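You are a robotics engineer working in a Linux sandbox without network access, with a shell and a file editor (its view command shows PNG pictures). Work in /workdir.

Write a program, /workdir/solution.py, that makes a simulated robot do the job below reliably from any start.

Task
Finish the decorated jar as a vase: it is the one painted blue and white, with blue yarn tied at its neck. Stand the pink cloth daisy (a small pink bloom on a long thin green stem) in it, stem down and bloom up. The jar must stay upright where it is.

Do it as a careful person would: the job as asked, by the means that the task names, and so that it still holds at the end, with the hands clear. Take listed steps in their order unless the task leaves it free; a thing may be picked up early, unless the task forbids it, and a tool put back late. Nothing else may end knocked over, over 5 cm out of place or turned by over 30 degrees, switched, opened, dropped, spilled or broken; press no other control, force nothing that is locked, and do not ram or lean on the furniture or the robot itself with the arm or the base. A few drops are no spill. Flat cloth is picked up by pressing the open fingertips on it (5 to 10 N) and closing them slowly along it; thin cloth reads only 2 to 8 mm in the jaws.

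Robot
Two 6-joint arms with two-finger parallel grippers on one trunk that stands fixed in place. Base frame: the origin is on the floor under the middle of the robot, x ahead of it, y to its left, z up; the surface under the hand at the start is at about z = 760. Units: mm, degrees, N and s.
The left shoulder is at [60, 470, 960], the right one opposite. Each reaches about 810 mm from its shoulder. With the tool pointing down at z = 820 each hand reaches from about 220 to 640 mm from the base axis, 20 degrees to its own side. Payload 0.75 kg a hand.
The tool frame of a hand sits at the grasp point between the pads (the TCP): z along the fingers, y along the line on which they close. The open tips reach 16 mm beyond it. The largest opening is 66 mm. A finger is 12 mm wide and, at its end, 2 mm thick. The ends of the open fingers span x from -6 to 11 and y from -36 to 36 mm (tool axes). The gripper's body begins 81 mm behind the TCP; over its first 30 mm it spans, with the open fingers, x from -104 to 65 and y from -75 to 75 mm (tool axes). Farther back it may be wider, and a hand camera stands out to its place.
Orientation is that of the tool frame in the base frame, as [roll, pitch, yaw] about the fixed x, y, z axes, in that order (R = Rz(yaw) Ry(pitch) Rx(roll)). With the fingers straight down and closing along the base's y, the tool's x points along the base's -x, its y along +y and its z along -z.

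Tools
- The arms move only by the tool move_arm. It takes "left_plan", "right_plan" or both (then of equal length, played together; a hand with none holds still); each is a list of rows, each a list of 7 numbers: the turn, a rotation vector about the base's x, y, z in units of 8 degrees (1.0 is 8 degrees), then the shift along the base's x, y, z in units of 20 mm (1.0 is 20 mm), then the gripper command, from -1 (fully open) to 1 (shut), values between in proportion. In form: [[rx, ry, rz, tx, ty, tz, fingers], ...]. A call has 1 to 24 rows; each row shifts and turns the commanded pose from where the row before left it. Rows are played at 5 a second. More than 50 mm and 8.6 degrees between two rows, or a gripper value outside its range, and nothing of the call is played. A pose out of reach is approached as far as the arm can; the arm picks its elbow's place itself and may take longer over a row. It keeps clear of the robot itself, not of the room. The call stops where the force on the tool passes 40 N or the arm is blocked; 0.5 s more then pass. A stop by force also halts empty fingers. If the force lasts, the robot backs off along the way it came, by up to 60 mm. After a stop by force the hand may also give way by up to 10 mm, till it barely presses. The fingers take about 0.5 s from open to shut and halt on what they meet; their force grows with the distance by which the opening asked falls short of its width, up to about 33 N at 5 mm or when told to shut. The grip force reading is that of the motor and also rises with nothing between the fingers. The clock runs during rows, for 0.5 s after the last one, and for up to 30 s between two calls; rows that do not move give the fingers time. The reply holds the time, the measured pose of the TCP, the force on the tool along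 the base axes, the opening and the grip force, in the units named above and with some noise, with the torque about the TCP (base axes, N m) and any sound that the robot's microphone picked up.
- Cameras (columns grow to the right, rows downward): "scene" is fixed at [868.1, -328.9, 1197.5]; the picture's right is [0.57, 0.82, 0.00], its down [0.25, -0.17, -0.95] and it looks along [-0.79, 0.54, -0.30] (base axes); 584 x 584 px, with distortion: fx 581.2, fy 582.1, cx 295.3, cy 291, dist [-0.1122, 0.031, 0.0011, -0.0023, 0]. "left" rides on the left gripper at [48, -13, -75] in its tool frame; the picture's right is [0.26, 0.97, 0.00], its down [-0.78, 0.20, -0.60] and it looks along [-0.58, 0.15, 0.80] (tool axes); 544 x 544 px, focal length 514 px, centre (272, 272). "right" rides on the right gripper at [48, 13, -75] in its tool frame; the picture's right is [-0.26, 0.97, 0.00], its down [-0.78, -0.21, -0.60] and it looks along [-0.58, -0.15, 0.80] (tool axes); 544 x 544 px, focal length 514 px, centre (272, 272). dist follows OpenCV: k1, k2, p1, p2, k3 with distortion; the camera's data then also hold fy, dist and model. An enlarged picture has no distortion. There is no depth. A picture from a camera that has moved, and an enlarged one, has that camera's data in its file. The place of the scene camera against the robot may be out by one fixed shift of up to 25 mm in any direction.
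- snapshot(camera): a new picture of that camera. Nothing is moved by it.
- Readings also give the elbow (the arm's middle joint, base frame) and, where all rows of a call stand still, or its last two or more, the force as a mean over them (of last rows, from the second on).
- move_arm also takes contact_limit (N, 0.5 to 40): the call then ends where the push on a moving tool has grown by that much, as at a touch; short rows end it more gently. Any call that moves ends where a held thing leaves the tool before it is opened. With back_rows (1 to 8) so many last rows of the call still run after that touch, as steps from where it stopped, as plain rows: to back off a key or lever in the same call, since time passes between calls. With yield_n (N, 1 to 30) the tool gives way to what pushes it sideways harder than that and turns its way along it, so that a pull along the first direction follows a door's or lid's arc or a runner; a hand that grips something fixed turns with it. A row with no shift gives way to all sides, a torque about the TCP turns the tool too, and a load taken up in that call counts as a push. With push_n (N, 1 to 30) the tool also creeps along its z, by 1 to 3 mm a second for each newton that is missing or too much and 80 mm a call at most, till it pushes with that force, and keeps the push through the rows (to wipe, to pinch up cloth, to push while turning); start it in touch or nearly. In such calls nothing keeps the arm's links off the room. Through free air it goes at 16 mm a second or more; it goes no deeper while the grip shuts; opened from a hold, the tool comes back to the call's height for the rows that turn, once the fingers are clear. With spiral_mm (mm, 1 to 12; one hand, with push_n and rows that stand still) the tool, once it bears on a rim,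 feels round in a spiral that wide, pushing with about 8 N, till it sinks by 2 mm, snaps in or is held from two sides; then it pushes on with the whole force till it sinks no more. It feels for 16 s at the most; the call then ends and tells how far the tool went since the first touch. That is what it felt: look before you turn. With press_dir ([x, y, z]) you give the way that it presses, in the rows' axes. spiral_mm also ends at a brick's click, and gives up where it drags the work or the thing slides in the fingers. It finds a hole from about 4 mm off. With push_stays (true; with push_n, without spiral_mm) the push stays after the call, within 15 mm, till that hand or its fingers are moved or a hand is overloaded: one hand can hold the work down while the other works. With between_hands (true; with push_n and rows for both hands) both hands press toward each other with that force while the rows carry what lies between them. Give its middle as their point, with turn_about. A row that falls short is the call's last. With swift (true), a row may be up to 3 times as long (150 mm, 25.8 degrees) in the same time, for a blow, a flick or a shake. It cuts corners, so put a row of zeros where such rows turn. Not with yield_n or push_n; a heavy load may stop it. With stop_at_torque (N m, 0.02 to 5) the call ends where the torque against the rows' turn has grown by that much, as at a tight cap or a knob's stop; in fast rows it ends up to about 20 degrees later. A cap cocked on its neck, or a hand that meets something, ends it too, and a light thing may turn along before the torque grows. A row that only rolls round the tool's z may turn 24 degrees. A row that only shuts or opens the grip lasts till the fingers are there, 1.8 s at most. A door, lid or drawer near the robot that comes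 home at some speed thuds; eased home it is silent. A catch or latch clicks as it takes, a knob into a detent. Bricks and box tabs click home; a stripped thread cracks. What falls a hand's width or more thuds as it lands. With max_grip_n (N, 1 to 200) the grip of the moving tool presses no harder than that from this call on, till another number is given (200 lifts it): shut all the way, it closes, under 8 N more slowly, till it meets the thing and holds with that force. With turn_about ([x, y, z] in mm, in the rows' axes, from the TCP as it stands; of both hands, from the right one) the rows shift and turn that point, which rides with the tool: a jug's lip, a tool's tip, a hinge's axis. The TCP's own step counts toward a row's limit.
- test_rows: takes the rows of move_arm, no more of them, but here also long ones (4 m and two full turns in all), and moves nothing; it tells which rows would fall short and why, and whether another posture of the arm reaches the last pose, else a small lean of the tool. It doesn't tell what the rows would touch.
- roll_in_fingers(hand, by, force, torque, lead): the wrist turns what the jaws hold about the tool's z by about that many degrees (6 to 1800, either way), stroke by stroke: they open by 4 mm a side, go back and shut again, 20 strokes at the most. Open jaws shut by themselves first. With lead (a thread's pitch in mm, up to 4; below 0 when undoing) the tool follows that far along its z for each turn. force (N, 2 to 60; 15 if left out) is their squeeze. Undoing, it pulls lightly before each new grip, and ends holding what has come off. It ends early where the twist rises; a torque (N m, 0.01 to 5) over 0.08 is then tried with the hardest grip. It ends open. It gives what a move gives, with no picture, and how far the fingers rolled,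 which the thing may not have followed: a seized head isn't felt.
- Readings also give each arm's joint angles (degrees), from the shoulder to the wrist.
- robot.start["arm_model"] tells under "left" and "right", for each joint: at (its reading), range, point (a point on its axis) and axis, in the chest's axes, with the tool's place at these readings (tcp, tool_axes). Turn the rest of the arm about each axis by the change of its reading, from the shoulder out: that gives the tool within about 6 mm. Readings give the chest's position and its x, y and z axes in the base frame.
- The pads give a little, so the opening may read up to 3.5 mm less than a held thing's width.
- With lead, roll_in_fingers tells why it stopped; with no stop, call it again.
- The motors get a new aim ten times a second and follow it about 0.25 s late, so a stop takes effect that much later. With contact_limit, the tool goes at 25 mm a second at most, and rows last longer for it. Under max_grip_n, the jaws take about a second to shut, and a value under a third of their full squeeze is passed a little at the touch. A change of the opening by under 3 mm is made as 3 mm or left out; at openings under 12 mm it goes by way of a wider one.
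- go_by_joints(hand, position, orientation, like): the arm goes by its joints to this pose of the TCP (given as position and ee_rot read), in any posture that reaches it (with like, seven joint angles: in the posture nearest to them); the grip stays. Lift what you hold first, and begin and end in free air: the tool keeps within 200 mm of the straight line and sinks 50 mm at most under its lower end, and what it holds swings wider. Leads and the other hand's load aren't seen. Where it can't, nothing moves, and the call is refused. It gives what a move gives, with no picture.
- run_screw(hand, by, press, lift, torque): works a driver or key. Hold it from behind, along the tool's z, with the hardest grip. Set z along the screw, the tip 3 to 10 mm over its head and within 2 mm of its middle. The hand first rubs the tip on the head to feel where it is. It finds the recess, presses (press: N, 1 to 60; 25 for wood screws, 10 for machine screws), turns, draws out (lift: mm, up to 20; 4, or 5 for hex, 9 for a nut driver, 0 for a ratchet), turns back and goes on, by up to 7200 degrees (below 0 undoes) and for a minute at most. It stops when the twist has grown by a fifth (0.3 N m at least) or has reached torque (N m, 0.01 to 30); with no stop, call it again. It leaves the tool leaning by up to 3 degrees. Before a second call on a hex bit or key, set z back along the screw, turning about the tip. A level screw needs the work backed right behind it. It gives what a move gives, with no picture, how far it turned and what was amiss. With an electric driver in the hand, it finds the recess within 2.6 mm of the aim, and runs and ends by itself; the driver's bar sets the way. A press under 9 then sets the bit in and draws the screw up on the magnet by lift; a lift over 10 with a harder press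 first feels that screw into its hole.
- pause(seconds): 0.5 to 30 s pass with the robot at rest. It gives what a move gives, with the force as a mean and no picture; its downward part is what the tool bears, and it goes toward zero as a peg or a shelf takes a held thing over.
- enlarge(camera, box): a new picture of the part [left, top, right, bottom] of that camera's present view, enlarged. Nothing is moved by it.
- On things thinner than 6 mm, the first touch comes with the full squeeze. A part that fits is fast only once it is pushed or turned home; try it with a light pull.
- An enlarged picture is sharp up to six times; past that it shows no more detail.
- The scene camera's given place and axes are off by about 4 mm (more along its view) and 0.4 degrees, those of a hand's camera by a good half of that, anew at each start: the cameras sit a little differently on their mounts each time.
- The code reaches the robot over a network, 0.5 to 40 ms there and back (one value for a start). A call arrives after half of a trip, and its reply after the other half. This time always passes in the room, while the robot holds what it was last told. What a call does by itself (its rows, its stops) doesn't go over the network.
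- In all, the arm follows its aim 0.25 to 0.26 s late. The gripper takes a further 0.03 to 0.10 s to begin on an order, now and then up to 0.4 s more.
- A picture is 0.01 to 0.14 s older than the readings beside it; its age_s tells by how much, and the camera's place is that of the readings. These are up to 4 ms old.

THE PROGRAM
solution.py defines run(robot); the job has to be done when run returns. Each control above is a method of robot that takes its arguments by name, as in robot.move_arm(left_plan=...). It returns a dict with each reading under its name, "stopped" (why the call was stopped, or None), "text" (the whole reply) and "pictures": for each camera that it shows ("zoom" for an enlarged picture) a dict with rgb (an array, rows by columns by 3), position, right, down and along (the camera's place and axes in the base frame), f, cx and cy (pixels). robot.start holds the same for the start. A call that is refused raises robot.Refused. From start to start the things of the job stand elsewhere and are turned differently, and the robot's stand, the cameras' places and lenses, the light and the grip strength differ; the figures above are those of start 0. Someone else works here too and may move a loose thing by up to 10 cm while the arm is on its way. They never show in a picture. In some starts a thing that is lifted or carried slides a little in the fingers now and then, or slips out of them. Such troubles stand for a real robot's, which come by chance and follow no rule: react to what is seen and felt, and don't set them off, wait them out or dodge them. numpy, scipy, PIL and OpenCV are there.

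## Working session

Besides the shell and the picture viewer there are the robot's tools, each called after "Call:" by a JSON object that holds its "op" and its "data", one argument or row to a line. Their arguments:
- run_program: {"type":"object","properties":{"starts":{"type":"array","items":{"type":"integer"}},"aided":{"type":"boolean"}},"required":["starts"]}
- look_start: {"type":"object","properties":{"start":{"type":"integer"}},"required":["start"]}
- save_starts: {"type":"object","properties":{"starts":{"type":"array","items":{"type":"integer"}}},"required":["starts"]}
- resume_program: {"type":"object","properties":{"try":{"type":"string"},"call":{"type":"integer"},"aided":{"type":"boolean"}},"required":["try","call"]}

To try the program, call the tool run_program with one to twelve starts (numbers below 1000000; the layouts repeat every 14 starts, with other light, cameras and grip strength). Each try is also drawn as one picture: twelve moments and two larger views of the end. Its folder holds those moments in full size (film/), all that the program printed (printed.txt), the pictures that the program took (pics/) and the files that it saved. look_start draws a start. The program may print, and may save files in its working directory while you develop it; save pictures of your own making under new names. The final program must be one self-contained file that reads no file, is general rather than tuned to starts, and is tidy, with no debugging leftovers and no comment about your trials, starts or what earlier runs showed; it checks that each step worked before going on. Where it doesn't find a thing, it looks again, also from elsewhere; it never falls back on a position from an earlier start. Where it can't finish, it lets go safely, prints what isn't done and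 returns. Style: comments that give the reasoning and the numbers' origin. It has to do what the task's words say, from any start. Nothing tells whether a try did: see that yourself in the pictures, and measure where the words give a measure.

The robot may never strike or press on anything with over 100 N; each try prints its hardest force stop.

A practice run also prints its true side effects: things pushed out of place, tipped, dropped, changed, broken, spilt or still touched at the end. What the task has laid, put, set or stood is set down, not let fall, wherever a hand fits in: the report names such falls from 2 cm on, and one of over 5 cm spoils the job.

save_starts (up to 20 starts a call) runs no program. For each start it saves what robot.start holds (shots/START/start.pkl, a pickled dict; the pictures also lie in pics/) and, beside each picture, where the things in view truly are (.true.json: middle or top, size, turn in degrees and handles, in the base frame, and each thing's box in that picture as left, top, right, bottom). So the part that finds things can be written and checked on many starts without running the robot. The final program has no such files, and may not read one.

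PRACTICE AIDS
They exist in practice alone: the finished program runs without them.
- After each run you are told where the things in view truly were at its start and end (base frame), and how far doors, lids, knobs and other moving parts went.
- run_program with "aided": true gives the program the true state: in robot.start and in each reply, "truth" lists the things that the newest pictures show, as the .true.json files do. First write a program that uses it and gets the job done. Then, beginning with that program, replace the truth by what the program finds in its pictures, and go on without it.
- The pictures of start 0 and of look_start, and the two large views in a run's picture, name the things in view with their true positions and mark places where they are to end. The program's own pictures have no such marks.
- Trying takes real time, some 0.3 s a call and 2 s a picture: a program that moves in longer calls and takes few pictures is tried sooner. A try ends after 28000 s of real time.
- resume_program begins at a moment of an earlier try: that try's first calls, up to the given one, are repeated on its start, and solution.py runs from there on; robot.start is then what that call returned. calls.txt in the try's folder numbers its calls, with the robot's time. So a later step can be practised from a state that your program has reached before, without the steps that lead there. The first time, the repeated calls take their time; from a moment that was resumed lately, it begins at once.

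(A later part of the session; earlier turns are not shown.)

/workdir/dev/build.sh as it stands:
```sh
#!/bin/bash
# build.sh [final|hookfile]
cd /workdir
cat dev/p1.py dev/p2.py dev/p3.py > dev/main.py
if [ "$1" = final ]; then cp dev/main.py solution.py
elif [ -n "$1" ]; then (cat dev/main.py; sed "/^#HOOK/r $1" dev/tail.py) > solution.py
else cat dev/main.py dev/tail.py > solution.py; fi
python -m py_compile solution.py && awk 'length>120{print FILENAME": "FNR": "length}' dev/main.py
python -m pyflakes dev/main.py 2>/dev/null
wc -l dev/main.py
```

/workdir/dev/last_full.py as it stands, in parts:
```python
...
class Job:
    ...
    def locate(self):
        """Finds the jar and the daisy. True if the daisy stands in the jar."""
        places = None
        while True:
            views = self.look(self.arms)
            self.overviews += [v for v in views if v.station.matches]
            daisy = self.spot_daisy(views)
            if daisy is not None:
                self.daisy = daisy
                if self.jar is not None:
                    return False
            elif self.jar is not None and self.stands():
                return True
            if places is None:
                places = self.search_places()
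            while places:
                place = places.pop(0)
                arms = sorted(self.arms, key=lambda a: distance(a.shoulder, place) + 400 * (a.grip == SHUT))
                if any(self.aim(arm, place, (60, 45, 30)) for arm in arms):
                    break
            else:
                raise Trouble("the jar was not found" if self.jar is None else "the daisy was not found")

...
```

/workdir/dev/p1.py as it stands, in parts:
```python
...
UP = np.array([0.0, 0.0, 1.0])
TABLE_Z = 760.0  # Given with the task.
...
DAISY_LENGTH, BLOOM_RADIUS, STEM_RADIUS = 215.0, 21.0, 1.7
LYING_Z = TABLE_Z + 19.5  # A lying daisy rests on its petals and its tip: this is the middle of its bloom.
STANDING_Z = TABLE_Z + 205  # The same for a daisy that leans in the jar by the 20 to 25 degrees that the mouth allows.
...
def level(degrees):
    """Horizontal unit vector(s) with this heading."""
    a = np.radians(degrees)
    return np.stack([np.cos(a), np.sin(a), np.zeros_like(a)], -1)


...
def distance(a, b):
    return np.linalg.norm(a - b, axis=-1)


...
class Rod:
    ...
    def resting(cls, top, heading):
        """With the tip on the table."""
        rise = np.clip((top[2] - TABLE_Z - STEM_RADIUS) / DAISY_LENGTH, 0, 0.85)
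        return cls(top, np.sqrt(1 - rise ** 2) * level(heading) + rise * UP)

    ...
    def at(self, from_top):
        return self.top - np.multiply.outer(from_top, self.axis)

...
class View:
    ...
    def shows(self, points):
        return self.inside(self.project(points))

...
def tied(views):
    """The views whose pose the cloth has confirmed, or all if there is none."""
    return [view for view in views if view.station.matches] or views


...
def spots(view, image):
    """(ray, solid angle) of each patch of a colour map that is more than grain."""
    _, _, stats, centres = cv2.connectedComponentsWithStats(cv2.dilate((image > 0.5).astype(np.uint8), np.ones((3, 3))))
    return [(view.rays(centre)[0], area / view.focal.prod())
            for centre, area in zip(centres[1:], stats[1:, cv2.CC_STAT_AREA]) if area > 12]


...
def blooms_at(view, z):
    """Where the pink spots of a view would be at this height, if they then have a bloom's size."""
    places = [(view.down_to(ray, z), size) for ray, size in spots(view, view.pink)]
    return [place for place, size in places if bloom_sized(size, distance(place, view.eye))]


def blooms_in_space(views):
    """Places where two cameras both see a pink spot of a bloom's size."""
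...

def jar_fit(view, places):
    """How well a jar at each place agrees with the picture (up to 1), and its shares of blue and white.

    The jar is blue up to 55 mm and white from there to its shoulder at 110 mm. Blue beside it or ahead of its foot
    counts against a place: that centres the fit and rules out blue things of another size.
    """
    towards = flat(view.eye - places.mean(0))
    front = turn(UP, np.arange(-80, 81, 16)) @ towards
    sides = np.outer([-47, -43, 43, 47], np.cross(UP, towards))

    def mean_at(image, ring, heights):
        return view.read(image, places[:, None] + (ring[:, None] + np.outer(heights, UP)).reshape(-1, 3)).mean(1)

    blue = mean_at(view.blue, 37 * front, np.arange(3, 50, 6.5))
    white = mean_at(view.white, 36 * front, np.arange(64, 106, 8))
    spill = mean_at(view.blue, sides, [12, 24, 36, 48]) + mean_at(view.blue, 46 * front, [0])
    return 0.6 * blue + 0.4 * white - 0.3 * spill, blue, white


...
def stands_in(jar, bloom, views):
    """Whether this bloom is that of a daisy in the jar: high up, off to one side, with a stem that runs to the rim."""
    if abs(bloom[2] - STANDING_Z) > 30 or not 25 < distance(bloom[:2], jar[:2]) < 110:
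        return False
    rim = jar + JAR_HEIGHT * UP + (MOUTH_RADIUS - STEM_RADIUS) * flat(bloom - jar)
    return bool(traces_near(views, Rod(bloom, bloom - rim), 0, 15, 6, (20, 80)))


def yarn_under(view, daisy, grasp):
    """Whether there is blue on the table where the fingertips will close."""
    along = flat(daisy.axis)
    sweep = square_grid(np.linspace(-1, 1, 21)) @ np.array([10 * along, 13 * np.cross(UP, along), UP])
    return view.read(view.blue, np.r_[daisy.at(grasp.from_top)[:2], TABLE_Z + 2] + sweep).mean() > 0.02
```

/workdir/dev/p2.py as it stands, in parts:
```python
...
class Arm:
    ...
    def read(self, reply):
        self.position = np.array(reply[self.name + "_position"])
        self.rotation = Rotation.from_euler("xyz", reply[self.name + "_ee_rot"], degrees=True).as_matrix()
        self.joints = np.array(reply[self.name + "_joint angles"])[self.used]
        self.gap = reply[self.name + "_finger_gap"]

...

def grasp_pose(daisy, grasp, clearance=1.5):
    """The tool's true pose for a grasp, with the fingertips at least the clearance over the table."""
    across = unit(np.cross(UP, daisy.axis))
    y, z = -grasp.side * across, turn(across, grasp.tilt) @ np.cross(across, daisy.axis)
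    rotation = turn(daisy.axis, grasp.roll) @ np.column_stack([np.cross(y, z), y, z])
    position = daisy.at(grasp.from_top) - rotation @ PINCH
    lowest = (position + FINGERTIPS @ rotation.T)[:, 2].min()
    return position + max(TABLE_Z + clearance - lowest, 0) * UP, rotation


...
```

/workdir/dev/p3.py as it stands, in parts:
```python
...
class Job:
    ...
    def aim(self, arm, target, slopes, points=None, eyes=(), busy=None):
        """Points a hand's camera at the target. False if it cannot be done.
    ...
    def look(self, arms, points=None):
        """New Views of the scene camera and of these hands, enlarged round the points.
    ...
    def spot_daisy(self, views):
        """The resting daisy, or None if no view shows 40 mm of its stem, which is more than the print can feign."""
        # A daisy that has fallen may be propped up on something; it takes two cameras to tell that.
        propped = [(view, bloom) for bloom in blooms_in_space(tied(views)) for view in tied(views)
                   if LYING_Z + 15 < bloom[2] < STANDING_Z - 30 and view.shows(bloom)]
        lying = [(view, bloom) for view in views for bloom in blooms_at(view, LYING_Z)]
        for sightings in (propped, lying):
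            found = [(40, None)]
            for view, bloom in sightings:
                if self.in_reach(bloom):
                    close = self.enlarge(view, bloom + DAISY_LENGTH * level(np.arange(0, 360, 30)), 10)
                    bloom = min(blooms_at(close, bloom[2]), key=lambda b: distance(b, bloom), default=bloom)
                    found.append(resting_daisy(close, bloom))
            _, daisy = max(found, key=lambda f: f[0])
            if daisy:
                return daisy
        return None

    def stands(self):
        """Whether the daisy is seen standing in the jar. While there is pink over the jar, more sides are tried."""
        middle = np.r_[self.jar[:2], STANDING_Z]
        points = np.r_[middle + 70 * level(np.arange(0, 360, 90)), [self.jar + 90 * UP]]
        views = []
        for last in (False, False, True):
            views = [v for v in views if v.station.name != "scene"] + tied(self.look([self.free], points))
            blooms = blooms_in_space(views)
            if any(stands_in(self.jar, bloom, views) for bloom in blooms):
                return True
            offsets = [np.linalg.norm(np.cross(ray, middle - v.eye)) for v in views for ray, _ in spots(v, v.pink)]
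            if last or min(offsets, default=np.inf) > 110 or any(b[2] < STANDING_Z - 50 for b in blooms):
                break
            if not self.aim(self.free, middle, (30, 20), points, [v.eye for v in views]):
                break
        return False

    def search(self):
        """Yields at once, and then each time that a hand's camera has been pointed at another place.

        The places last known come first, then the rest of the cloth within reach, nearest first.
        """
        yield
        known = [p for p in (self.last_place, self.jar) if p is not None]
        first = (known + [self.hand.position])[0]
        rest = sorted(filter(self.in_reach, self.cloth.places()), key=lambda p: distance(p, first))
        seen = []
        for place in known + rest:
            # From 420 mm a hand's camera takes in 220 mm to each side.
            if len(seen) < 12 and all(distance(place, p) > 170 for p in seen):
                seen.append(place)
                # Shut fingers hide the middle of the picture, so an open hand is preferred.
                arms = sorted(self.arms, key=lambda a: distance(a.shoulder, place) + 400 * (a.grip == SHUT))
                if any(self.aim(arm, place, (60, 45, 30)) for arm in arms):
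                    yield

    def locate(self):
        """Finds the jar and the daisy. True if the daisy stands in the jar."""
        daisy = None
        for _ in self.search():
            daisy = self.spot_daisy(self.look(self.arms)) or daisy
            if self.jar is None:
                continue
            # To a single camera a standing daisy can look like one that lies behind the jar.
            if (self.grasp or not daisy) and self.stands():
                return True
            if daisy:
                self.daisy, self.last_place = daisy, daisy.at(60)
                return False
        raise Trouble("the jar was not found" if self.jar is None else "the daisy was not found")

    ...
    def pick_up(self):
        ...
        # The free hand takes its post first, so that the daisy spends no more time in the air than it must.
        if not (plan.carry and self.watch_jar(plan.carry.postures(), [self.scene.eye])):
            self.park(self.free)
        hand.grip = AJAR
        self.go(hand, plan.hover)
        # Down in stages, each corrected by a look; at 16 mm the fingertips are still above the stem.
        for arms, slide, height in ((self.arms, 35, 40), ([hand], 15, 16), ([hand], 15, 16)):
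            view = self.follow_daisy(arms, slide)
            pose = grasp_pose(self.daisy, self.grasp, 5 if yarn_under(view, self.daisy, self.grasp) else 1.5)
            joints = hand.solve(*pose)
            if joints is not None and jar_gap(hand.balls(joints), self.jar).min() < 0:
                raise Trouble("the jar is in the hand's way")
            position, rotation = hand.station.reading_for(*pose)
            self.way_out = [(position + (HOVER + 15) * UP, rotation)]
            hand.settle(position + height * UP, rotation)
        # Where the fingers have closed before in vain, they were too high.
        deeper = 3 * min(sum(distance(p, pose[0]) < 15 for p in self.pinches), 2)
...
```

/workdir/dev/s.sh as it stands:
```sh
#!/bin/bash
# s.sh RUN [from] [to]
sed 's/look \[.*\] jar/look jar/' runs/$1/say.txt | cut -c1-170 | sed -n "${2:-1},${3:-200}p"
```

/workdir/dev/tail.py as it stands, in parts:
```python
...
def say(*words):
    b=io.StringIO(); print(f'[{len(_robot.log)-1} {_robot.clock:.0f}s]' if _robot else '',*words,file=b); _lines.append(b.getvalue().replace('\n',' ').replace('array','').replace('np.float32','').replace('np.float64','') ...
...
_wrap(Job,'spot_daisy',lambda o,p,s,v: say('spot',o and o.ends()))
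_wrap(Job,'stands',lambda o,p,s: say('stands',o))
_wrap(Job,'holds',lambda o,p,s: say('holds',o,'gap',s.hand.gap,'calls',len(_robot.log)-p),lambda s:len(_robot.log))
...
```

```bash
cd /workdir && dev/s.sh 008_start20; echo; dev/s.sh 008_start54 1 110
```

```text
[4 2s] look jar [455.7 -81.2 760. ] 
[5 2s]     bloom 0.13 slid -3.8 
[5 2s]    resting scene 0 [[723.5 564.6 779.2]  [885.6 704.7 761.4]] 
[6 2s]     bloom 0.71 slid -4.7 
[6 2s]    resting scene 143 [[528.1 219.8 779.1]  [475.3  12.2 761.3]] 
[6 2s]     bloom 0.68 slid 4.2 
[6 2s]    resting left 58 [[527.9 218.8 779.8]  [471.7  12.  762. ]] 
[6 2s] spot [[528.1 219.8 779.1]  [475.3  12.2 761.3]] 
[6 2s] plan (35, 'left', (32, -1, 5, 0), 330) cpu 0.3 
[7 6s] aim right True [ 87.6   7.5  74.4 -25.1  97.1  68.7] 
[14 12s] look jar [461.8 -80.3 760. ] 
[14 12s]     traces ['l'] [('l', 37, 39)] spread 0 
[14 12s]     traces ['s', 'r'] [('s', 140, 189), ('r', 50, 189)] spread 74 
[14 12s]     bloom 0.7 slid -0.3 
[14 12s]   lying moved [-0.3 -0.6 -0. ] height [16.5  1.1] 
[16 16s]     settle left [ 1.  -1.1  0.4] calls 2 
[20 16s] look jar [461.6 -77.9 760. ] 
[20 16s]     traces ['l'] [('l', 39, 39)] spread 0 
[20 16s]     traces ['s'] [('s', 142, 189)] spread 0 
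[20 16s]     bloom 0.67 slid 0.4 
[20 16s]   lying moved [ 1.1 -1.1  0.3] height [16.7  1.2] 
[21 18s]     settle left [-0.1  1.2 -0.1] calls 1 
[25 19s] look jar [461.8 -78.  760. ] 
[25 19s]     traces ['l'] [('l', 44, 44)] spread 0 
[25 19s]     traces ['s'] [('s', 140, 189)] spread 0 
[25 19s]     bloom 0.63 slid 4.6 
[25 19s]   lying moved [ 0.4 -2.6  1.3] height [18.   1.1] 
[26 20s]     settle left [-0.5  0.4  1.5] calls 1 
[27 22s] fingers 0.4 gap 20.0 at [524.6 184.8 800.5] 
[29 24s]     settle left [0.1 0.5 0.8] calls 2 
[30 27s] fingers 1.0 gap 1.3 at [523.3 186.  783.9] 
[35 30s] look jar [462.9 -78.5 760. ] 
[35 30s]     bloom 0.0 slid 0.0 
[35 30s] holds True gap 1.3 calls 0 
[38 32s] look jar [455.6 -82.6 760. ] 
[40 41s] holds True gap 1.6 calls 0 
[44 42s] look jar [454.1 -83.1 760. ] 
[44 42s]     traces ['s', 'r'] [('r', 130, 160), ('s', 122, 160)] spread 76 
[44 42s]     bloom 0.42 slid -1.8 
[44 42s]   held tip [  0.2 -17.8 196.1] moved [[  2.2   2.6  -2.1]  [ -3.9 -15.5  -1.5]] tilt 5.1 swing 5 rimgap 36 
[47 46s]     settle left [1.1 0.4 2.9] calls 3 
[47 46s] holds True gap 1.6 calls 0 
[51 47s] look jar [454.1 -83.1 760. ] 
[51 47s]     traces ['s', 'r'] [('s', 132, 160), ('r', 124, 160)] spread 77 
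[51 47s]     bloom 0.54 slid -4.1 
[51 47s]   held tip [ -3.    4.3 153. ] moved [[ 2.9 -0.  -4.2]  [-1.5  3.6 -4.1]] tilt 1.8 swing 5 rimgap 34 
[55 51s]     settle left [-0.  -1.2 -1. ] calls 4 
[55 51s] holds True gap 1.6 calls 0 
[59 52s] look jar [453.9 -83.1 760. ] 
[59 52s]     traces ['s', 'r'] [('s', 139, 160), ('r', 127, 160)] spread 77 
[59 52s]     bloom 0.48 slid 0.4 
[59 52s]   held tip [ -0.6   1.9 161.5] moved [[ 0.7 -0.1  0.4]  [-1.1  1.4  0.4]] tilt 0.4 swing 5 rimgap 33 
[62 56s]     settle left [-0.2  0.3  1.1] calls 3 
[62 56s] holds True gap 1.6 calls 0 
[67 58s] look jar [453.4 -82.7 760. ] 
[67 58s]     traces ['s', 'r'] [('s', 120, 142), ('r', 74, 142)] spread 77 
[67 58s]     bloom 0.56 slid -2.5 
[67 58s]   held tip [  1.8   4.2 106.4] moved [[ 0.3  2.5 -2.5]  [ 1.5  3.9 -2.5]] tilt 0.7 swing 4 rimgap 33 
[69 61s]     settle left [-0.4 -0.8  1.7] calls 2 
[69 61s] holds True gap 1.6 calls 0 
[74 62s] look jar [453.5 -81.9 760. ] 
[74 62s]     traces ['s', 'r'] [('s', 72, 86)] spread 0 
[74 62s]     bloom 0.63 slid -0.7 
[74 62s]   held tip [ 2.8  0.2 52.6] moved [[ 0.7  0.2 -0.6]  [ 2.7  0.6 -0.6]] tilt 0.5 swing 4 rimgap 34 
[77 67s] fingers -1.0 gap 65.5 at [453.9 -89.1 964.6] 
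[84 74s] look jar [454.8 -82.3 760. ] 
[84 74s]     traces ['s', 'r'] [('s', 58, 60), ('r', 49, 60)] spread 87 
[84 74s]     stands_in True [ 53.7 -19.  203.6] 
[84 74s] stands True 
[84 74s] PRINT The daisy stands in the jar. 

[4 2s] look jar [461.6 -83.2 760. ] 
[5 2s]     bloom 0.51 slid 4.9 
[5 2s]    resting scene 94 [[271.9  79.3 779.9]  [462.3 177.6 762.1]] 
[5 2s] spot [[271.9  79.3 779.9]  [462.3 177.6 762.1]] 
[5 2s] plan (31, 'left', (32, -1, 5, 0), 280) cpu 0.3 
[6 7s] aim right True [ 82.7 -12.   95.8 -22.8  86.4  52. ] 
[14 16s] look jar [466.2 -83.2 760. ] 
[14 16s]     traces ['l'] [('l', 30, 39)] spread 0 
[14 16s]     traces ['s', 'r'] [('s', 92, 189), ('r', 74, 107)] spread 36 
[14 16s]     bloom 0.61 slid 31.6 
[14 16s]   lying moved [-17.4  30.9  -9.3] height [8.  2.2] 
[16 21s]     settle left [ 0.2 -0.9 -0.1] calls 2 
[20 22s] look jar [466.6 -80.7 760. ] 
[20 22s]     traces ['l'] [('l', 37, 39)] spread 0 
[20 22s]     traces ['s'] [('s', 84, 189)] spread 0 
[20 22s]     bloom 0.66 slid 16.4 
[20 22s]   lying moved [-3.8  0.9 -5.4] height [2.6 2.3] 
[22 25s]     settle left [-0.2 -0.4 -0.5] calls 2 
[26 26s] look jar [466.4 -80.9 760. ] 
[26 26s]     traces ['l'] [('l', 37, 44)] spread 0 
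[26 26s]     traces ['s'] [('s', 86, 189)] spread 0 
[26 26s]     bloom 0.67 slid 1.4 
[26 26s]   lying moved [-0.7  0.6 -0.8] height [1.7 2.3] 
[27 28s]     settle left [0.4 0.2 0.8] calls 1 
[28 30s] fingers 0.4 gap 20.0 at [274.6 125.  795. ] 
[29 31s]     settle left [ 0.3  0.1 -1.3] calls 1 
[30 33s] fingers 1.0 gap 0.0 at [274.7 125.2 780.8] 
[35 36s] look jar [466.4 -80.5 760. ] 
[35 36s]     bloom 0.53 slid -1.0 
[37 40s]     settle left [-0.1 -0.8  0.4] calls 2 
[39 43s] fingers -0.3 gap 43.0 at [274.9 126.7 786.3] 
[40 46s] PUT DOWN 
[40 46s] PRINT Trouble: the daisy did not come up with the fingers 
[44 47s] look jar [465.2 -84.  760. ] 
[45 47s]     bloom 0.52 slid 4.8 
[45 47s]    resting scene 93 [[271.7  79.3 779.9]  [461.9 177.9 762.1]] 
[45 47s]     bloom 0.66 slid 3.9 
[45 47s]    resting left 29 [[249.9 120.1 779.8]  [457.6 172.8 762. ]] 
[45 47s] spot [[271.7  79.3 779.9]  [461.9 177.9 762.1]] 
[50 49s] look jar [467.1 -83.3 760. ] 
[51 52s] aim right True [ 15.8 -21.7 102.3  17.   84.3 -58. ] 
[56 53s] look jar [466.6 -85.5 760. ] 
[57 58s] aim right True [ 85.2   7.3  71.4 -24.4  99.6  64.9] 
[62 59s] look jar [462.2 -83.8 760. ] 
[62 59s] stands False 
[62 59s] plan (32, 'left', (32, -1, 5, 0), 280) cpu 0.3 
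[63 62s] aim right True [ 83.2 -11.3  95.9 -23.6  86.8  53. ] 
[70 65s] look jar [465.5 -83.  760. ] 
[70 65s]     traces ['l'] [('l', 27, 39)] spread 0 
[70 65s]     traces ['s', 'r'] [('s', 94, 189), ('r', 50, 82)] spread 37 
[70 65s]     bloom 0.64 slid 33.2 
[70 65s]   lying moved [-18.9  30.1  -9.8] height [7.5 2.2] 
[73 70s]     settle left [-0.1 -0.1  0.4] calls 3 
[77 71s] look jar [466.  -80.7 760. ] 
[77 71s]     traces ['l'] [('l', 36, 39)] spread 0 
[77 71s]     traces ['s'] [('s', 89, 189)] spread 0 
[77 71s]     bloom 0.45 slid 19.8 
[77 71s]   lying moved [-0.2  1.5 -5. ] height [2.5 2.4] 
[79 74s]     settle left [-0.8 -0.  -0.1] calls 2 
[83 75s] look jar [465.9 -80.9 760. ] 
[83 75s]     traces ['l'] [('l', 34, 44)] spread 0 
[83 75s]     traces ['s'] [('s', 89, 189)] spread 0 
[83 75s]     bloom 0.64 slid 8.2 
[83 75s]   lying moved [-3.4 -0.2 -1.7] height [0.8 2.5] 
[87 79s]     settle left [ 1.8 -1.6  2.2] calls 4 
[88 82s] fingers 0.4 gap 20.0 at [273.7 126.3 793.7] 
[91 85s]     settle left [-0.7  1.  -0.8] calls 3 
[92 87s] fingers 1.0 gap 1.5 at [275.8 125.2 777.7] 
[97 91s] look jar [466.7 -80.4 760. ] 
[97 91s]     bloom 0.0 slid 0.0 
[97 91s] holds True gap 1.5 calls 0 
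[100 92s] look jar [465.4 -84.2 760. ] 
[102 100s] holds True gap 1.5 calls 0 
[107 100s] look jar [465.3 -84.2 760. ] 
[107 100s]     traces ['s', 'r'] [('r', 151, 160), ('s', 141, 160)] spread 70 
[107 100s]     bloom 0.5 slid -13.8 
[107 100s]   held tip [  3.5   3.2 185.9] moved [[-17.6 -12.6 -17. ]  [  1.3   6.3 -14.8]] tilt 8.2 swing 7 rimgap 39 
[109 104s]     settle left [-0.5 -0.3 -0.8] calls 2 
[109 104s] holds True gap 1.5 calls 0 
[114 105s] look jar [466.3 -84.2 760. ] 
[114 105s]     traces ['s', 'r'] [('r', 156, 160), ('s', 152, 160)] spread 75 
[114 105s]     bloom 0.52 slid -3.4 
[114 105s]   held tip [ -4.8  -0.1 157.5] moved [[-1.3 -1.5 -3.4]  [-4.   0.4 -3.4]] tilt 0.9 swing 7 rimgap 38 
[115 107s]     settle left [1.8 1.5 1.4] calls 1 
[115 107s] holds True gap 1.5 calls 0 
[120 108s] look jar [465.2 -84.3 760. ] 
[120 108s]     traces ['s', 'r'] [('r', 130, 142), ('s', 123, 142)] spread 75 
[120 108s]     bloom 0.66 slid -0.1 
[120 108s]   held tip [ -3.3  -1.4 108.5] moved [[-1.4  0.3 -0.1]  [-2.1 -0.2 -0.1]] tilt 0.3 swing 7 rimgap 38 
[121 111s]     settle left [ 1.4  0.3 -2.1] calls 1 
[121 111s] holds True gap 1.5 calls 0 
[126 112s] look jar [466.5 -83.5 760. ] 
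[126 112s]     traces ['s', 'r'] [('r', 90, 90), ('s', 83, 90)] spread 76 
[126 112s]     bloom 0.72 slid -0.7 
[126 112s]   held tip [-2.6 -2.9 56.3] moved [[-3.   2.1 -0.8]  [ 0.1 -2.2 -0.7]] tilt 1.4 swing 7 rimgap 40 
[129 117s] fingers -1.0 gap 66.0 at [489.3 -70.1 971.4] 
[136 124s] look jar [467.2 -83.9 760. ] 
[136 124s]     traces ['s', 'r'] [('r', 60, 60), ('s', 47, 60)] spread 49 
[136 124s]     stands_in True [ 10.2 -54.1 200.8] 
[136 124s] stands True 
[136 124s] PRINT The daisy stands in the jar. 
```

View /workdir/runs/008_start54/film.png

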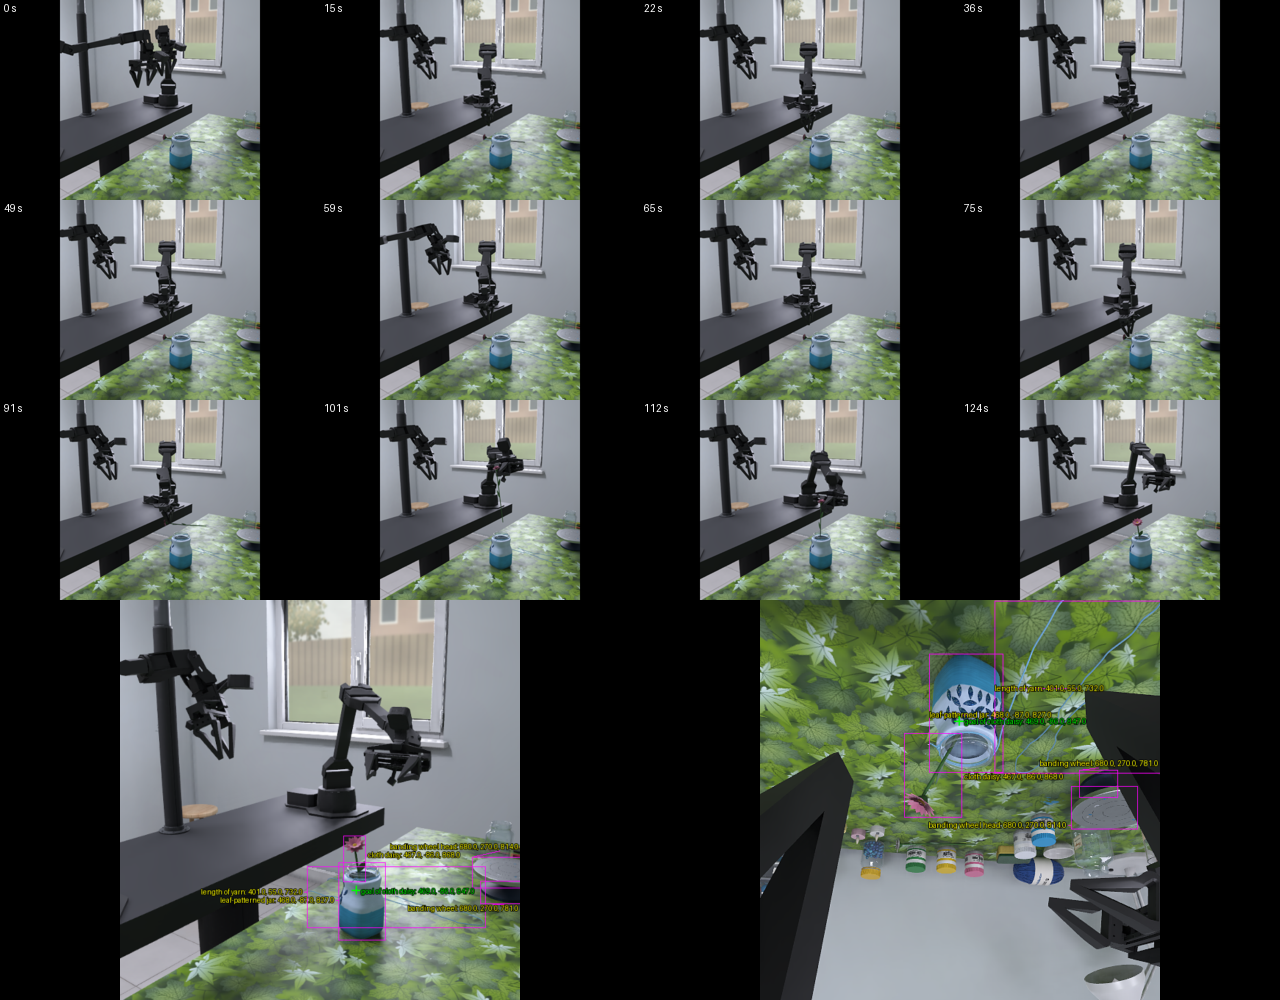

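```bash
cd /workdir && python - <<'EOF'
p=open('dev/p1.py').read()
p=p.replace('''        rise = np.clip((top[2] - TABLE_Z - STEM_RADIUS) / DAISY_LENGTH, 0, 0.85)
''','''        top = np.r_[top[:2], max(top[2], TABLE_Z + STEM_RADIUS)]
        rise = min((top[2] - TABLE_Z - STEM_RADIUS) / DAISY_LENGTH, 0.85)
''')
p=p.replace('''def jar_fit(view, places):''','''def pink_near(place, views, known):
    """Whether a camera sees pink within a leaning daisy's reach of this place, other than that of known blooms."""
    for view in views:
        for ray, _ in spots(view, view.pink):
            misses = np.linalg.norm(np.cross(ray, np.array([place] + known) - view.eye), axis=1)
            if misses[0] < 110 and (misses[1:] > BLOOM_RADIUS).all():
                return True
    return False


def jar_fit(view, places):''')
open('dev/p1.py','w').write(p)
p=open('dev/p2.py').read()
p=p.replace('''def grasp_pose(daisy, grasp, clearance=1.5):
    """The tool's true pose for a grasp, with the fingertips at least the clearance over the table."""
''','''def grasp_pose(daisy, grasp, over_yarn=False):
    """The tool's true pose for a grasp.

    For a stem that lies flat the fingertips are aimed 1.5 mm into the table, which the soft joints make a light
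    touch. Over yarn they keep 5 mm up, as far as that leaves them 4 mm under the stem's middle.
    """
''')
p=p.replace('''    return position + max(TABLE_Z + clearance - lowest, 0) * UP, rotation
''','''    floor = np.clip(daisy.at(grasp.from_top)[2] - 4, TABLE_Z - 1.5, TABLE_Z + (5 if over_yarn else -1.5))
    return position + max(floor - lowest, 0) * UP, rotation
''')
open('dev/p2.py','w').write(p)
p=open('dev/p3.py').read()
p=p.replace("5 if yarn_under(view, self.daisy, self.grasp) else 1.5","yarn_under(view, self.daisy, self.grasp)")
old=p[p.index("        # A daisy that has fallen may be propped"):p.index("            found = [(40, None)]")]
new='''        # A bloom may hang over the table's edge or be propped up on something; it takes two cameras to tell that.
        odd = [(view, bloom) for bloom in blooms_in_space(tied(views)) for view in tied(views)
               if abs(bloom[2] - LYING_Z) > 10 and TABLE_Z - 20 < bloom[2] < STANDING_Z - 30 and view.shows(bloom)]
        lying = [(view, bloom) for view in views for bloom in blooms_at(view, LYING_Z)]
        for sightings in (odd, lying):
'''
p=p.replace(old,new)
old=p[p.index("    def stands(self):"):p.index("    def search(self):")]
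new='''    def stands(self, views=()):
        """Whether the daisy is seen standing in the jar. While there is pink over the jar, more sides are tried."""
        middle = np.r_[self.jar[:2], STANDING_Z]
        points = np.r_[middle + 70 * level(np.arange(0, 360, 90)), [self.jar + 90 * UP]]
        for last in (False, False, True):
            views = [v for v in views if v.station.name != "scene"] + tied(self.look([self.free], points))
            blooms = blooms_in_space(views)
            if any(stands_in(self.jar, bloom, views) for bloom in blooms):
                return True
            doubt = pink_near(middle, views, [bloom for bloom in blooms if distance(bloom, middle) > 120])
            if last or not doubt or not self.aim(self.free, middle, (30, 20), points, [v.eye for v in views]):
                break
        return False

'''
p=p.replace(old,new)
p=p.replace('''            daisy = self.spot_daisy(self.look(self.arms)) or daisy
''','''            views = self.look(self.arms)
            daisy = self.spot_daisy(views) or daisy
''').replace("(self.grasp or not daisy) and self.stands():","(self.grasp or not daisy) and self.stands(tied(views)):")
open('dev/p3.py','w').write(p)
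p=open('dev/tail.py').read()
p=p.replace("lambda o,p,s: say('stands',o)","lambda o,p,s,*a: say('stands',o)")
open('dev/tail.py','w').write(p)
EOF
dev/build.sh
```

```text
1386 dev/main.py
```

Call:
{"op": "run_program", "data": {
  "starts": [21,22,23,24,25,68,27,28,29,30,31,32]
}}

```text
start 21: the program ran to its end; ended at 283 s after 360 calls; force stops 0; side effects: none; picture: runs/009_start21/film.png
truly, at the start (base frame, mm): cloth daisy middle [419.0, 76.0, 781.0], turned 98.0 degrees; leaf-patterned jar middle [443.0, -114.0, 827.0], turned 1.0 degrees; length of yarn middle [327.0, -226.0, 767.0]
truly, at the end (base frame, mm): cloth daisy middle [351.0, 107.0, 768.0], turned -81.0 degrees; leaf-patterned jar middle [443.0, -114.0, 827.0], turned 1.0 degrees; length of yarn middle [327.0, -226.0, 767.0]; banding wheel head middle [630.0, 220.0, 814.0], turned to -0.0 degrees (shut 0.0, open 360.0); banding wheel middle [630.0, 220.0, 781.0], turned -90.0 degrees; square glass jar middle [565.0, 395.0, 822.0], turned -90.0 degrees
truly, parts that move: banding wheel head turns from 0 (shut) to 360 (open) degrees: -0 at the start, -0 to -0 on the way, -0 at the end
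Trouble: the stem is not in the middle of the mouth
Trouble: the stem is not in the middle of the mouth
Trouble: the stem is not in the middle of the mouth
Trouble: the held stem and the jar were not seen from two sides
Trouble: the stem is not in the middle of the mouth
Trouble: the stem is not in the middle of the mouth
Not done: the daisy was not seen standing in the jar.
cpu 36

start 22: the program ran to its end; ended at 69 s after 85 calls; force stops 0; side effects: none; picture: runs/009_start22/film.png
truly, at the start (base frame, mm): cloth daisy middle [459.0, 78.0, 781.0], turned 7.0 degrees; leaf-patterned jar middle [489.0, -51.0, 827.0], turned 152.0 degrees
truly, at the end (base frame, mm): cloth daisy middle [488.0, -56.0, 869.0], turned -29.0 degrees; leaf-patterned jar middle [489.0, -51.0, 827.0], turned 152.0 degrees; length of yarn middle [618.0, -169.0, 768.0]
truly, parts that move: banding wheel head turns from 0 (shut) to 360 (open) degrees: -0 at the start, -0 to -0 on the way, -0 at the end
The daisy stands in the jar.
cpu 10

start 23: the program ran to its end; ended at 67 s after 86 calls; force stops 0; side effects: none; picture: runs/009_start23/film.png
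truly, at the start (base frame, mm): cloth daisy middle [333.0, 88.0, 781.0], turned -72.0 degrees; leaf-patterned jar middle [460.0, -29.0, 827.0], turned -79.0 degrees; length of yarn middle [325.0, 66.0, 763.0]; banding wheel head middle [630.0, 320.0, 814.0], turned to -0.0 degrees (shut 0.0, open 360.0)
truly, at the end (base frame, mm): cloth daisy middle [462.0, -29.0, 869.0], turned -99.0 degrees; leaf-patterned jar middle [460.0, -29.0, 827.0], turned -79.0 degrees; length of yarn middle [325.0, 66.0, 763.0]; banding wheel head middle [630.0, 320.0, 814.0], turned to -0.0 degrees (shut 0.0, open 360.0); banding wheel middle [630.0, 320.0, 781.0], turned -90.0 degrees
truly, parts that move: banding wheel head turns from 0 (shut) to 360 (open) degrees: -0 at the start, -0 to -0 on the way, -0 at the end
The daisy stands in the jar.
cpu 10

start 24: the program ran to its end; ended at 65 s after 77 calls; force stops 0; side effects: none; picture: runs/009_start24/film.png
truly, at the start (base frame, mm): cloth daisy middle [370.0, 248.0, 781.0], turned -93.0 degrees; leaf-patterned jar middle [473.0, -84.0, 827.0], turned -82.0 degrees; length of yarn middle [358.0, 28.0, 710.0]
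truly, at the end (base frame, mm): cloth daisy middle [469.0, -86.0, 869.0], turned -74.0 degrees; leaf-patterned jar middle [473.0, -84.0, 827.0], turned -82.0 degrees; length of yarn middle [358.0, 28.0, 710.0]
truly, parts that move: banding wheel head turns from 0 (shut) to 360 (open) degrees: -0 at the start, -0 to -0 on the way, -0 at the end
The daisy stands in the jar.
cpu 8

start 25: the program ran to its end; ended at 76 s after 86 calls; force stops 0; side effects: none; picture: runs/009_start25/film.png
truly, at the start (base frame, mm): cloth daisy middle [443.0, 162.0, 781.0], turned -106.0 degrees; leaf-patterned jar middle [503.0, -88.0, 827.0], turned -121.0 degrees; length of yarn middle [468.0, 69.0, 762.0]
truly, at the end (base frame, mm): cloth daisy middle [503.0, -93.0, 869.0], turned -26.0 degrees; leaf-patterned jar middle [503.0, -88.0, 827.0], turned -121.0 degrees; length of yarn middle [468.0, 69.0, 762.0]
truly, parts that move: banding wheel head turns from 0 (shut) to 360 (open) degrees: -0 at the start, -0 to -0 on the way, -0 at the end
The daisy stands in the jar.
cpu 9

start 68: the program ran to its end; ended at 95 s after 109 calls; force stops 0; side effects: none; picture: runs/009_start68/film.png
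truly, at the start (base frame, mm): cloth daisy middle [361.0, 141.0, 775.0], turned -168.0 degrees; leaf-patterned jar middle [468.0, -86.0, 827.0], turned -109.0 degrees; length of yarn middle [401.0, 55.0, 732.0]
truly, at the end (base frame, mm): cloth daisy middle [469.0, -85.0, 868.0], turned -71.0 degrees; leaf-patterned jar middle [468.0, -86.0, 827.0], turned -109.0 degrees; length of yarn middle [401.0, 55.0, 732.0]; banding wheel head middle [680.0, 270.0, 814.0], turned to -0.0 degrees (shut 0.0, open 360.0); banding wheel middle [680.0, 270.0, 781.0], turned -90.0 degrees
truly, parts that move: banding wheel head turns from 0 (shut) to 360 (open) degrees: -0 at the start, -0 to -0 on the way, -0 at the end
Trouble: the daisy is no longer where it was seen
The daisy stands in the jar.
cpu 13

start 27: the program ran to its end; ended at 79 s after 82 calls; force stops 0; side effects: none; picture: runs/009_start27/film.png
truly, at the start (base frame, mm): cloth daisy middle [427.0, -12.0, 781.0], turned 146.0 degrees; leaf-patterned jar middle [479.0, -318.0, 827.0], turned 106.0 degrees; banding wheel head middle [630.0, 120.0, 814.0], turned to -0.0 degrees (shut 0.0, open 360.0)
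truly, at the end (base frame, mm): cloth daisy middle [482.0, -318.0, 869.0], turned 95.0 degrees; leaf-patterned jar middle [479.0, -318.0, 827.0], turned 106.0 degrees; length of yarn middle [618.0, -401.0, 767.0]; spare foam leaf middle [666.0, -718.0, 761.0], turned 60.0 degrees
truly, parts that move: banding wheel head turns from 0 (shut) to 360 (open) degrees: -0 at the start, -0 to -0 on the way, -0 at the end
The daisy stands in the jar.
cpu 9

start 28: the program ran to its end; ended at 93 s after 108 calls; force stops 0; side effects: none; picture: runs/009_start28/film.png
truly, at the start (base frame, mm): cloth daisy middle [455.0, 115.0, 781.0], turned 91.0 degrees; leaf-patterned jar middle [405.0, -64.0, 827.0], turned -32.0 degrees; banding wheel head middle [630.0, 320.0, 814.0], turned to -0.0 degrees (shut 0.0, open 360.0)
truly, at the end (base frame, mm): cloth daisy middle [406.0, -60.0, 868.0], turned -10.0 degrees; leaf-patterned jar middle [405.0, -64.0, 827.0], turned -32.0 degrees
truly, parts that move: banding wheel head turns from 0 (shut) to 360 (open) degrees: -0 at the start, -0 to -0 on the way, -0 at the end
Trouble: the daisy is no longer where it was seen
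The daisy stands in the jar.
cpu 11

start 29: the program ran to its end; ended at 74 s after 84 calls; force stops 0; side effects: none; picture: runs/009_start29/film.png
truly, at the start (base frame, mm): cloth daisy middle [404.0, 233.0, 781.0], turned -93.0 degrees; leaf-patterned jar middle [536.0, -87.0, 827.0], turned 67.0 degrees; banding wheel head middle [630.0, 320.0, 814.0], turned to -0.0 degrees (shut 0.0, open 360.0)
truly, at the end (base frame, mm): cloth daisy middle [533.0, -88.0, 869.0], turned -57.0 degrees; leaf-patterned jar middle [536.0, -87.0, 827.0], turned 67.0 degrees; length of yarn middle [592.0, -238.0, 767.0]; banding wheel head middle [630.0, 320.0, 814.0], turned to -0.0 degrees (shut 0.0, open 360.0)
truly, parts that move: banding wheel head turns from 0 (shut) to 360 (open) degrees: -0 at the start, -0 to -0 on the way, -0 at the end; white tea light button slides from 0 (shut) to 2 (open) mm: -0 at the start, -0 to -0 on the way, -0 at the end
The daisy stands in the jar.
cpu 9

start 30: the program ran to its end; ended at 91 s after 108 calls; force stops 0; side effects: none; picture: runs/009_start30/film.png
truly, at the start (base frame, mm): cloth daisy middle [216.0, -702.0, 781.0], turned -162.0 degrees; leaf-patterned jar middle [34.0, -927.0, 827.0], turned 44.0 degrees
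truly, at the end (base frame, mm): cloth daisy middle [32.0, -926.0, 869.0], turned -164.0 degrees; leaf-patterned jar middle [34.0, -927.0, 827.0], turned 44.0 degrees; length of yarn middle [26.0, -1088.0, 767.0]; banding wheel head middle [420.0, -1030.0, 814.0], turned to -0.0 degrees (shut 0.0, open 360.0); banding wheel middle [420.0, -1030.0, 781.0], turned 180.0 degrees; blue paint pot lid middle [345.0, -1205.0, 818.0], turned -170.0 degrees
truly, parts that move: banding wheel head turns from 0 (shut) to 360 (open) degrees: -0 at the start, -0 to -0 on the way, -0 at the end
The daisy stands in the jar.
cpu 13

start 31: the program ran to its end; ended at 71 s after 81 calls; force stops 0; side effects: none; picture: runs/009_start31/film.png
truly, at the start (base frame, mm): cloth daisy middle [390.0, 196.0, 780.0], turned -137.0 degrees; leaf-patterned jar middle [545.0, 79.0, 827.0], turned 99.0 degrees; length of yarn middle [465.0, 102.0, 767.0]
truly, at the end (base frame, mm): cloth daisy middle [543.0, 77.0, 869.0], turned -75.0 degrees; leaf-patterned jar middle [545.0, 79.0, 827.0], turned 99.0 degrees; length of yarn middle [465.0, 102.0, 767.0]; banding wheel head middle [630.0, 520.0, 814.0], turned to -0.0 degrees (shut 0.0, open 360.0)
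truly, parts that move: banding wheel head turns from 0 (shut) to 360 (open) degrees: -0 at the start, -0 to -0 on the way, -0 at the end
The daisy stands in the jar.
cpu 11

start 32: the program ran to its end; ended at 74 s after 95 calls; force stops 0; side effects: none; picture: runs/009_start32/film.png
truly, at the start (base frame, mm): cloth daisy middle [406.0, 242.0, 781.0], turned -35.0 degrees; leaf-patterned jar middle [411.0, -44.0, 827.0], turned 176.0 degrees; length of yarn middle [536.0, 58.0, 767.0]
truly, at the end (base frame, mm): cloth daisy middle [407.0, -45.0, 869.0], turned -103.0 degrees; leaf-patterned jar middle [411.0, -44.0, 827.0], turned 176.0 degrees; length of yarn middle [536.0, 58.0, 767.0]
truly, parts that move: banding wheel head turns from 0 (shut) to 360 (open) degrees: -0 at the start, -0 to -0 on the way, -0 at the end
The daisy stands in the jar.
cpu 10
```

```bash
cd /workdir && dev/s.sh 009_start21 1 135
```

```text
[4 2s] look jar None 
[5 2s]     bloom 0.62 slid -2.9 
[5 2s]    resting scene 159 [[408.  189.9 779.3]  [436.9 -22.4 761.5]] 
[5 2s]     bloom 0.54 slid 4.1 
[5 2s]    resting left 73 [[406.2 188.3 779.8]  [435.9 -23.9 762. ]] 
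[6 2s]     bloom 0.1 slid 18.5 
[6 2s]    resting left 0 [[584.  497.6 781. ]  [442.2 337.  763.2]] 
[6 2s] spot [[408.  189.9 779.3]  [436.9 -22.4 761.5]] 
[7 7s] aim left True [83.3  8.5 81.2  5.7 88.  83.6] 
[11 8s] look jar None 
[12 8s]     bloom 0.66 slid -0.9 
[12 8s]    resting scene 154 [[410.3 187.9 779.4]  [437.4 -24.6 761.6]] 
[12 8s]     bloom 0.55 slid 4.1 
[12 8s]    resting left 66 [[407.  187.6 779.8]  [436.3 -24.7 762. ]] 
[12 8s] spot [[410.3 187.9 779.4]  [437.4 -24.6 761.6]] 
[13 12s] aim left True [58.3  9.3 83.6  6.9 88.9 72.9] 
[17 13s] look jar [ 444.7 -108.   760. ] 
[18 13s]     bloom 0.64 slid -2.6 
[18 13s]    resting scene 161 [[409.9 188.7 779.3]  [437.9 -23.7 761.5]] 
[18 13s]     bloom 0.66 slid 4.3 
[18 13s]    resting left 45 [[409.9 188.7 779.9]  [434.  -24.2 762.1]] 
[19 13s]     bloom 0.13 slid 19.4 
[19 13s]    resting left 0 [[544.8 494.1 781.1]  [334.4 453.5 763.3]] 
[19 13s] spot [[409.9 188.7 779.3]  [437.9 -23.7 761.5]] 
[19 13s] plan (38, 'left', (32, -1, 5, 0), 330) cpu 0.5 
[20 17s] aim right True [ 85.9 -17.1 100.6 -23.5  88.2  54.9] 
[27 23s] look jar [ 445.5 -106.7  760. ] 
[27 23s]     traces ['l'] [('l', 39, 39)] spread 0 
[27 23s]     traces ['s', 'r'] [('s', 159, 189), ('r', 82, 189)] spread 65 
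[27 23s]     bloom 0.67 slid 1.5 
[27 23s]   lying moved [-0.8  2.1 -0. ] height [16.6  1.7] 
[29 27s]     settle left [-0.8 -0.8 -0.2] calls 2 
[33 28s] look jar [ 447.4 -109.   760. ] 
[33 28s]     traces ['l'] [('l', 39, 39)] spread 0 
[33 28s]     traces ['s'] [('s', 165, 189)] spread 0 
[33 28s]     bloom 0.75 slid -1.4 
[33 28s]   lying moved [-0.3 -1.2 -0.6] height [16.   1.6] 
[35 31s]     settle left [0.9 0.8 0.3] calls 2 
[39 32s] look jar [ 446.9 -109.1  760. ] 
[39 32s]     traces ['l'] [('l', 41, 44)] spread 0 
[39 32s]     traces ['s'] [('s', 160, 189)] spread 0 
[39 32s]     bloom 0.57 slid 3.9 
[39 32s]   lying moved [-0.1  0.7  0.8] height [16.8  1.7] 
[42 35s]     settle left [-0.1 -0.6  0.9] calls 3 
[43 37s] fingers 0.4 gap 20.0 at [410.1 162.  797.3] 
[45 39s]     settle left [-0.7  0.1  0.4] calls 2 
[46 42s] fingers 1.0 gap 0.0 at [409.3 162.4 780.7] 
[51 45s] look jar [ 446.8 -108.7  760. ] 
[51 45s]     bloom 0.0 slid 0.0 
[52 45s] holds True gap 0.0 calls 1 
[55 47s] look jar None 
[58 55s] holds True gap 0.0 calls 1 
[63 56s] look jar [ 445.2 -107.2  760. ] 
[63 56s]     traces ['s', 'r'] [('r', 149, 160), ('s', 122, 160)] spread 75 
[63 56s]     bloom 0.63 slid -9.3 
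[63 56s]   held tip [-16.    2.8 197.7] moved [[ -1.6   8.2  -9.2]  [-15.1   1.8  -8.2]] tilt 6.5 swing 4 rimgap 31 
[65 59s]     settle left [ 0.7 -0.2  0.3] calls 2 
[66 59s] holds True gap 0.0 calls 1 
[71 60s] look jar [ 443.  -108.6  760. ] 
[71 60s]     traces ['s', 'r'] [('r', 146, 160), ('s', 123, 160)] spread 74 
[71 60s]     bloom 0.6 slid -4.1 
[71 60s]   held tip [  1.    5.4 155.6] moved [[ 1.6  1.5 -4.1]  [-0.9  3.9 -4. ]] tilt 0.8 swing 4 rimgap 30 
[73 63s]     settle left [ 0.2  0.8 -0.1] calls 2 
[74 63s] holds True gap 0.0 calls 1 
[79 64s] look jar [ 440.1 -108.2  760. ] 
[79 64s]     traces ['s', 'r'] [('r', 143, 160), ('s', 126, 160)] spread 73 
[79 64s]     bloom 0.61 slid -0.1 
[79 64s]   held tip [  3.   -0.1 160. ] moved [[ 2.6  0.3 -0.1]  [-0.4  0.5 -0.1]] tilt 0.6 swing 5 rimgap 29 
[81 67s]     settle left [-0.6  0.1  2. ] calls 2 
[82 67s] holds True gap 0.0 calls 1 
[87 68s] look jar [ 438.3 -108.6  760. ] 
[87 68s]     traces ['s', 'r'] [('r', 136, 141), ('s', 111, 141)] spread 74 
[87 68s]     bloom 0.56 slid -1.7 
[87 68s]   held tip [  3.5   3.  106.3] moved [[-1.5  2.5 -1.7]  [ 1.2  2.6 -1.7]] tilt 0.7 swing 4 rimgap 30 
[90 72s]     settle left [ 0.5 -0.2  4.6] calls 3 
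[91 72s] holds True gap 0.0 calls 1 
[96 73s] look jar [428.5 -92.2 760. ] 
[96 73s]     traces ['s', 'r'] [('r', 63, 83), ('s', 62, 83)] spread 73 
[96 73s]     bloom 0.58 slid 1.7 
[96 73s]   held tip [ 10.7 -12.2  52.1] moved [[1.4 0.1 1.7]  [2.1 3.5 1.7]] tilt 1.0 swing 4 rimgap 30 
[97 73s] holds True gap 0.0 calls 1 
[97 73s] PRINT Trouble: the stem is not in the middle of the mouth 
[99 77s] holds True gap 0.0 calls 1 
[102 78s] look jar None 
[105 84s] holds True gap 0.0 calls 1 
[110 86s] look jar [ 444.4 -107.3  760. ] 
[110 86s]     traces ['s', 'r'] [('r', 154, 160), ('s', 121, 160)] spread 78 
[110 86s]     bloom 0.51 slid 13.5 
[110 86s]   held tip [-26.6   8.6 216.7] moved [[-0.9  9.9 12.9]  [-1.  -2.8 13.5]] tilt 5.7 swing 2 rimgap 34 
[112 89s]     settle left [1.5 0.1 0.3] calls 2 
[113 89s] holds True gap 0.0 calls 1 
[118 90s] look jar [ 442.4 -108.6  760. ] 
[118 90s]     traces ['s', 'r'] [('r', 156, 160), ('s', 137, 160)] spread 74 
[118 90s]     bloom 0.65 slid -0.3 
[118 90s]   held tip [  0.1   1.3 159.4] moved [[ 2.7  1.1 -0.4]  [-1.1  0.5 -0.4]] tilt 0.8 swing 3 rimgap 34 
[120 94s]     settle left [-0.2 -0.1 -0.9] calls 2 
[121 94s] holds True gap 0.0 calls 1 
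[126 95s] look jar [ 439.2 -108.5  760. ] 
[126 95s]     traces ['s', 'r'] [('r', 126, 144), ('s', 125, 144)] spread 74 
[126 95s]     bloom 0.54 slid -1.3 
[126 95s]   held tip [  6.    0.7 109.5] moved [[ 0.9  0.8 -1.3]  [ 1.9  1.1 -1.3]] tilt 0.5 swing 3 rimgap 34 
[127 97s]     settle left [-0.7 -0.4  0.5] calls 1 
[128 97s] holds True gap 0.0 calls 1 
[133 98s] look jar [428.7 -93.2 760. ] 
[133 98s]     traces ['s', 'r'] [('r', 87, 88), ('s', 86, 88)] spread 73 
[133 98s]     bloom 0.64 slid -2.6 
[133 98s]   held tip [ 14.3 -14.8  52. ] moved [[ 0.6  0.1 -2.6]  [ 2.7 -1.3 -2.6]] tilt 0.7 swing 2 rimgap 35 
[134 98s] holds True gap 0.0 calls 1 
[134 98s] PRINT Trouble: the stem is not in the middle of the mouth 
[136 101s] holds True gap 0.0 calls 1 
[139 102s] look jar None 
[141 104s] holds True gap 0.0 calls 1 
[146 105s] look jar [ 444.9 -107.4  760. ] 
[146 105s]     traces ['s', 'r'] [('r', 160, 160), ('s', 117, 160)] spread 75 
[146 105s]     bloom 0.51 slid 1.1 
[146 105s]   held tip [-14.   10.4 205.9] moved [[-0.8 -3.2  1. ]  [-3.9 -1.   1. ]] tilt 0.5 swing 3 rimgap 34 
[148 109s]     settle left [ 0.5 -0.6  7.5] calls 2 
[149 109s] holds True gap 0.0 calls 1 
[154 110s] look jar [ 442.8 -108.6  760. ] 
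[154 110s]     traces ['s', 'r'] [('r', 154, 160), ('s', 125, 160)] spread 74 
[154 110s]     bloom 0.53 slid -0.7 
[154 110s]   held tip [  1.4   6.  151.8] moved [[ 2.7  1.  -0.7]  [ 1.   2.  -0.7]] tilt 1.3 swing 3 rimgap 33 
[157 113s]     settle left [0.5 1.7 3.2] calls 3 
[158 113s] holds True gap 0.0 calls 1 
[163 114s] look jar [ 442.8 -108.6  760. ] 
[163 114s]     traces ['s', 'r'] [('r', 158, 160), ('s', 123, 160)] spread 73 
[163 114s]     bloom 0.54 slid 0.3 
[163 114s]   held tip [ -1.   -0.7 157.1] moved [[-0.6  0.   0.3]  [ 0.   0.1  0.3]] tilt 0.3 swing 3 rimgap 33 
[165 118s]     settle left [ 0.2 -0.7  0.5] calls 2 
[166 118s] holds True gap 0.0 calls 1 
[171 119s] look jar [ 439.2 -108.6  760. ] 
[171 119s]     traces ['s', 'r'] [('r', 135, 142), ('s', 102, 142)] spread 73 
[171 119s]     bloom 0.59 slid -1.9 
[171 119s]   held tip [  5.9   0.7 107.6] moved [[-0.7 -0.  -1.9]  [ 1.8  1.3 -1.9]] tilt 0.9 swing 3 rimgap 33 
[173 122s]     settle left [ 1.1 -0.1  0.8] calls 2 
```

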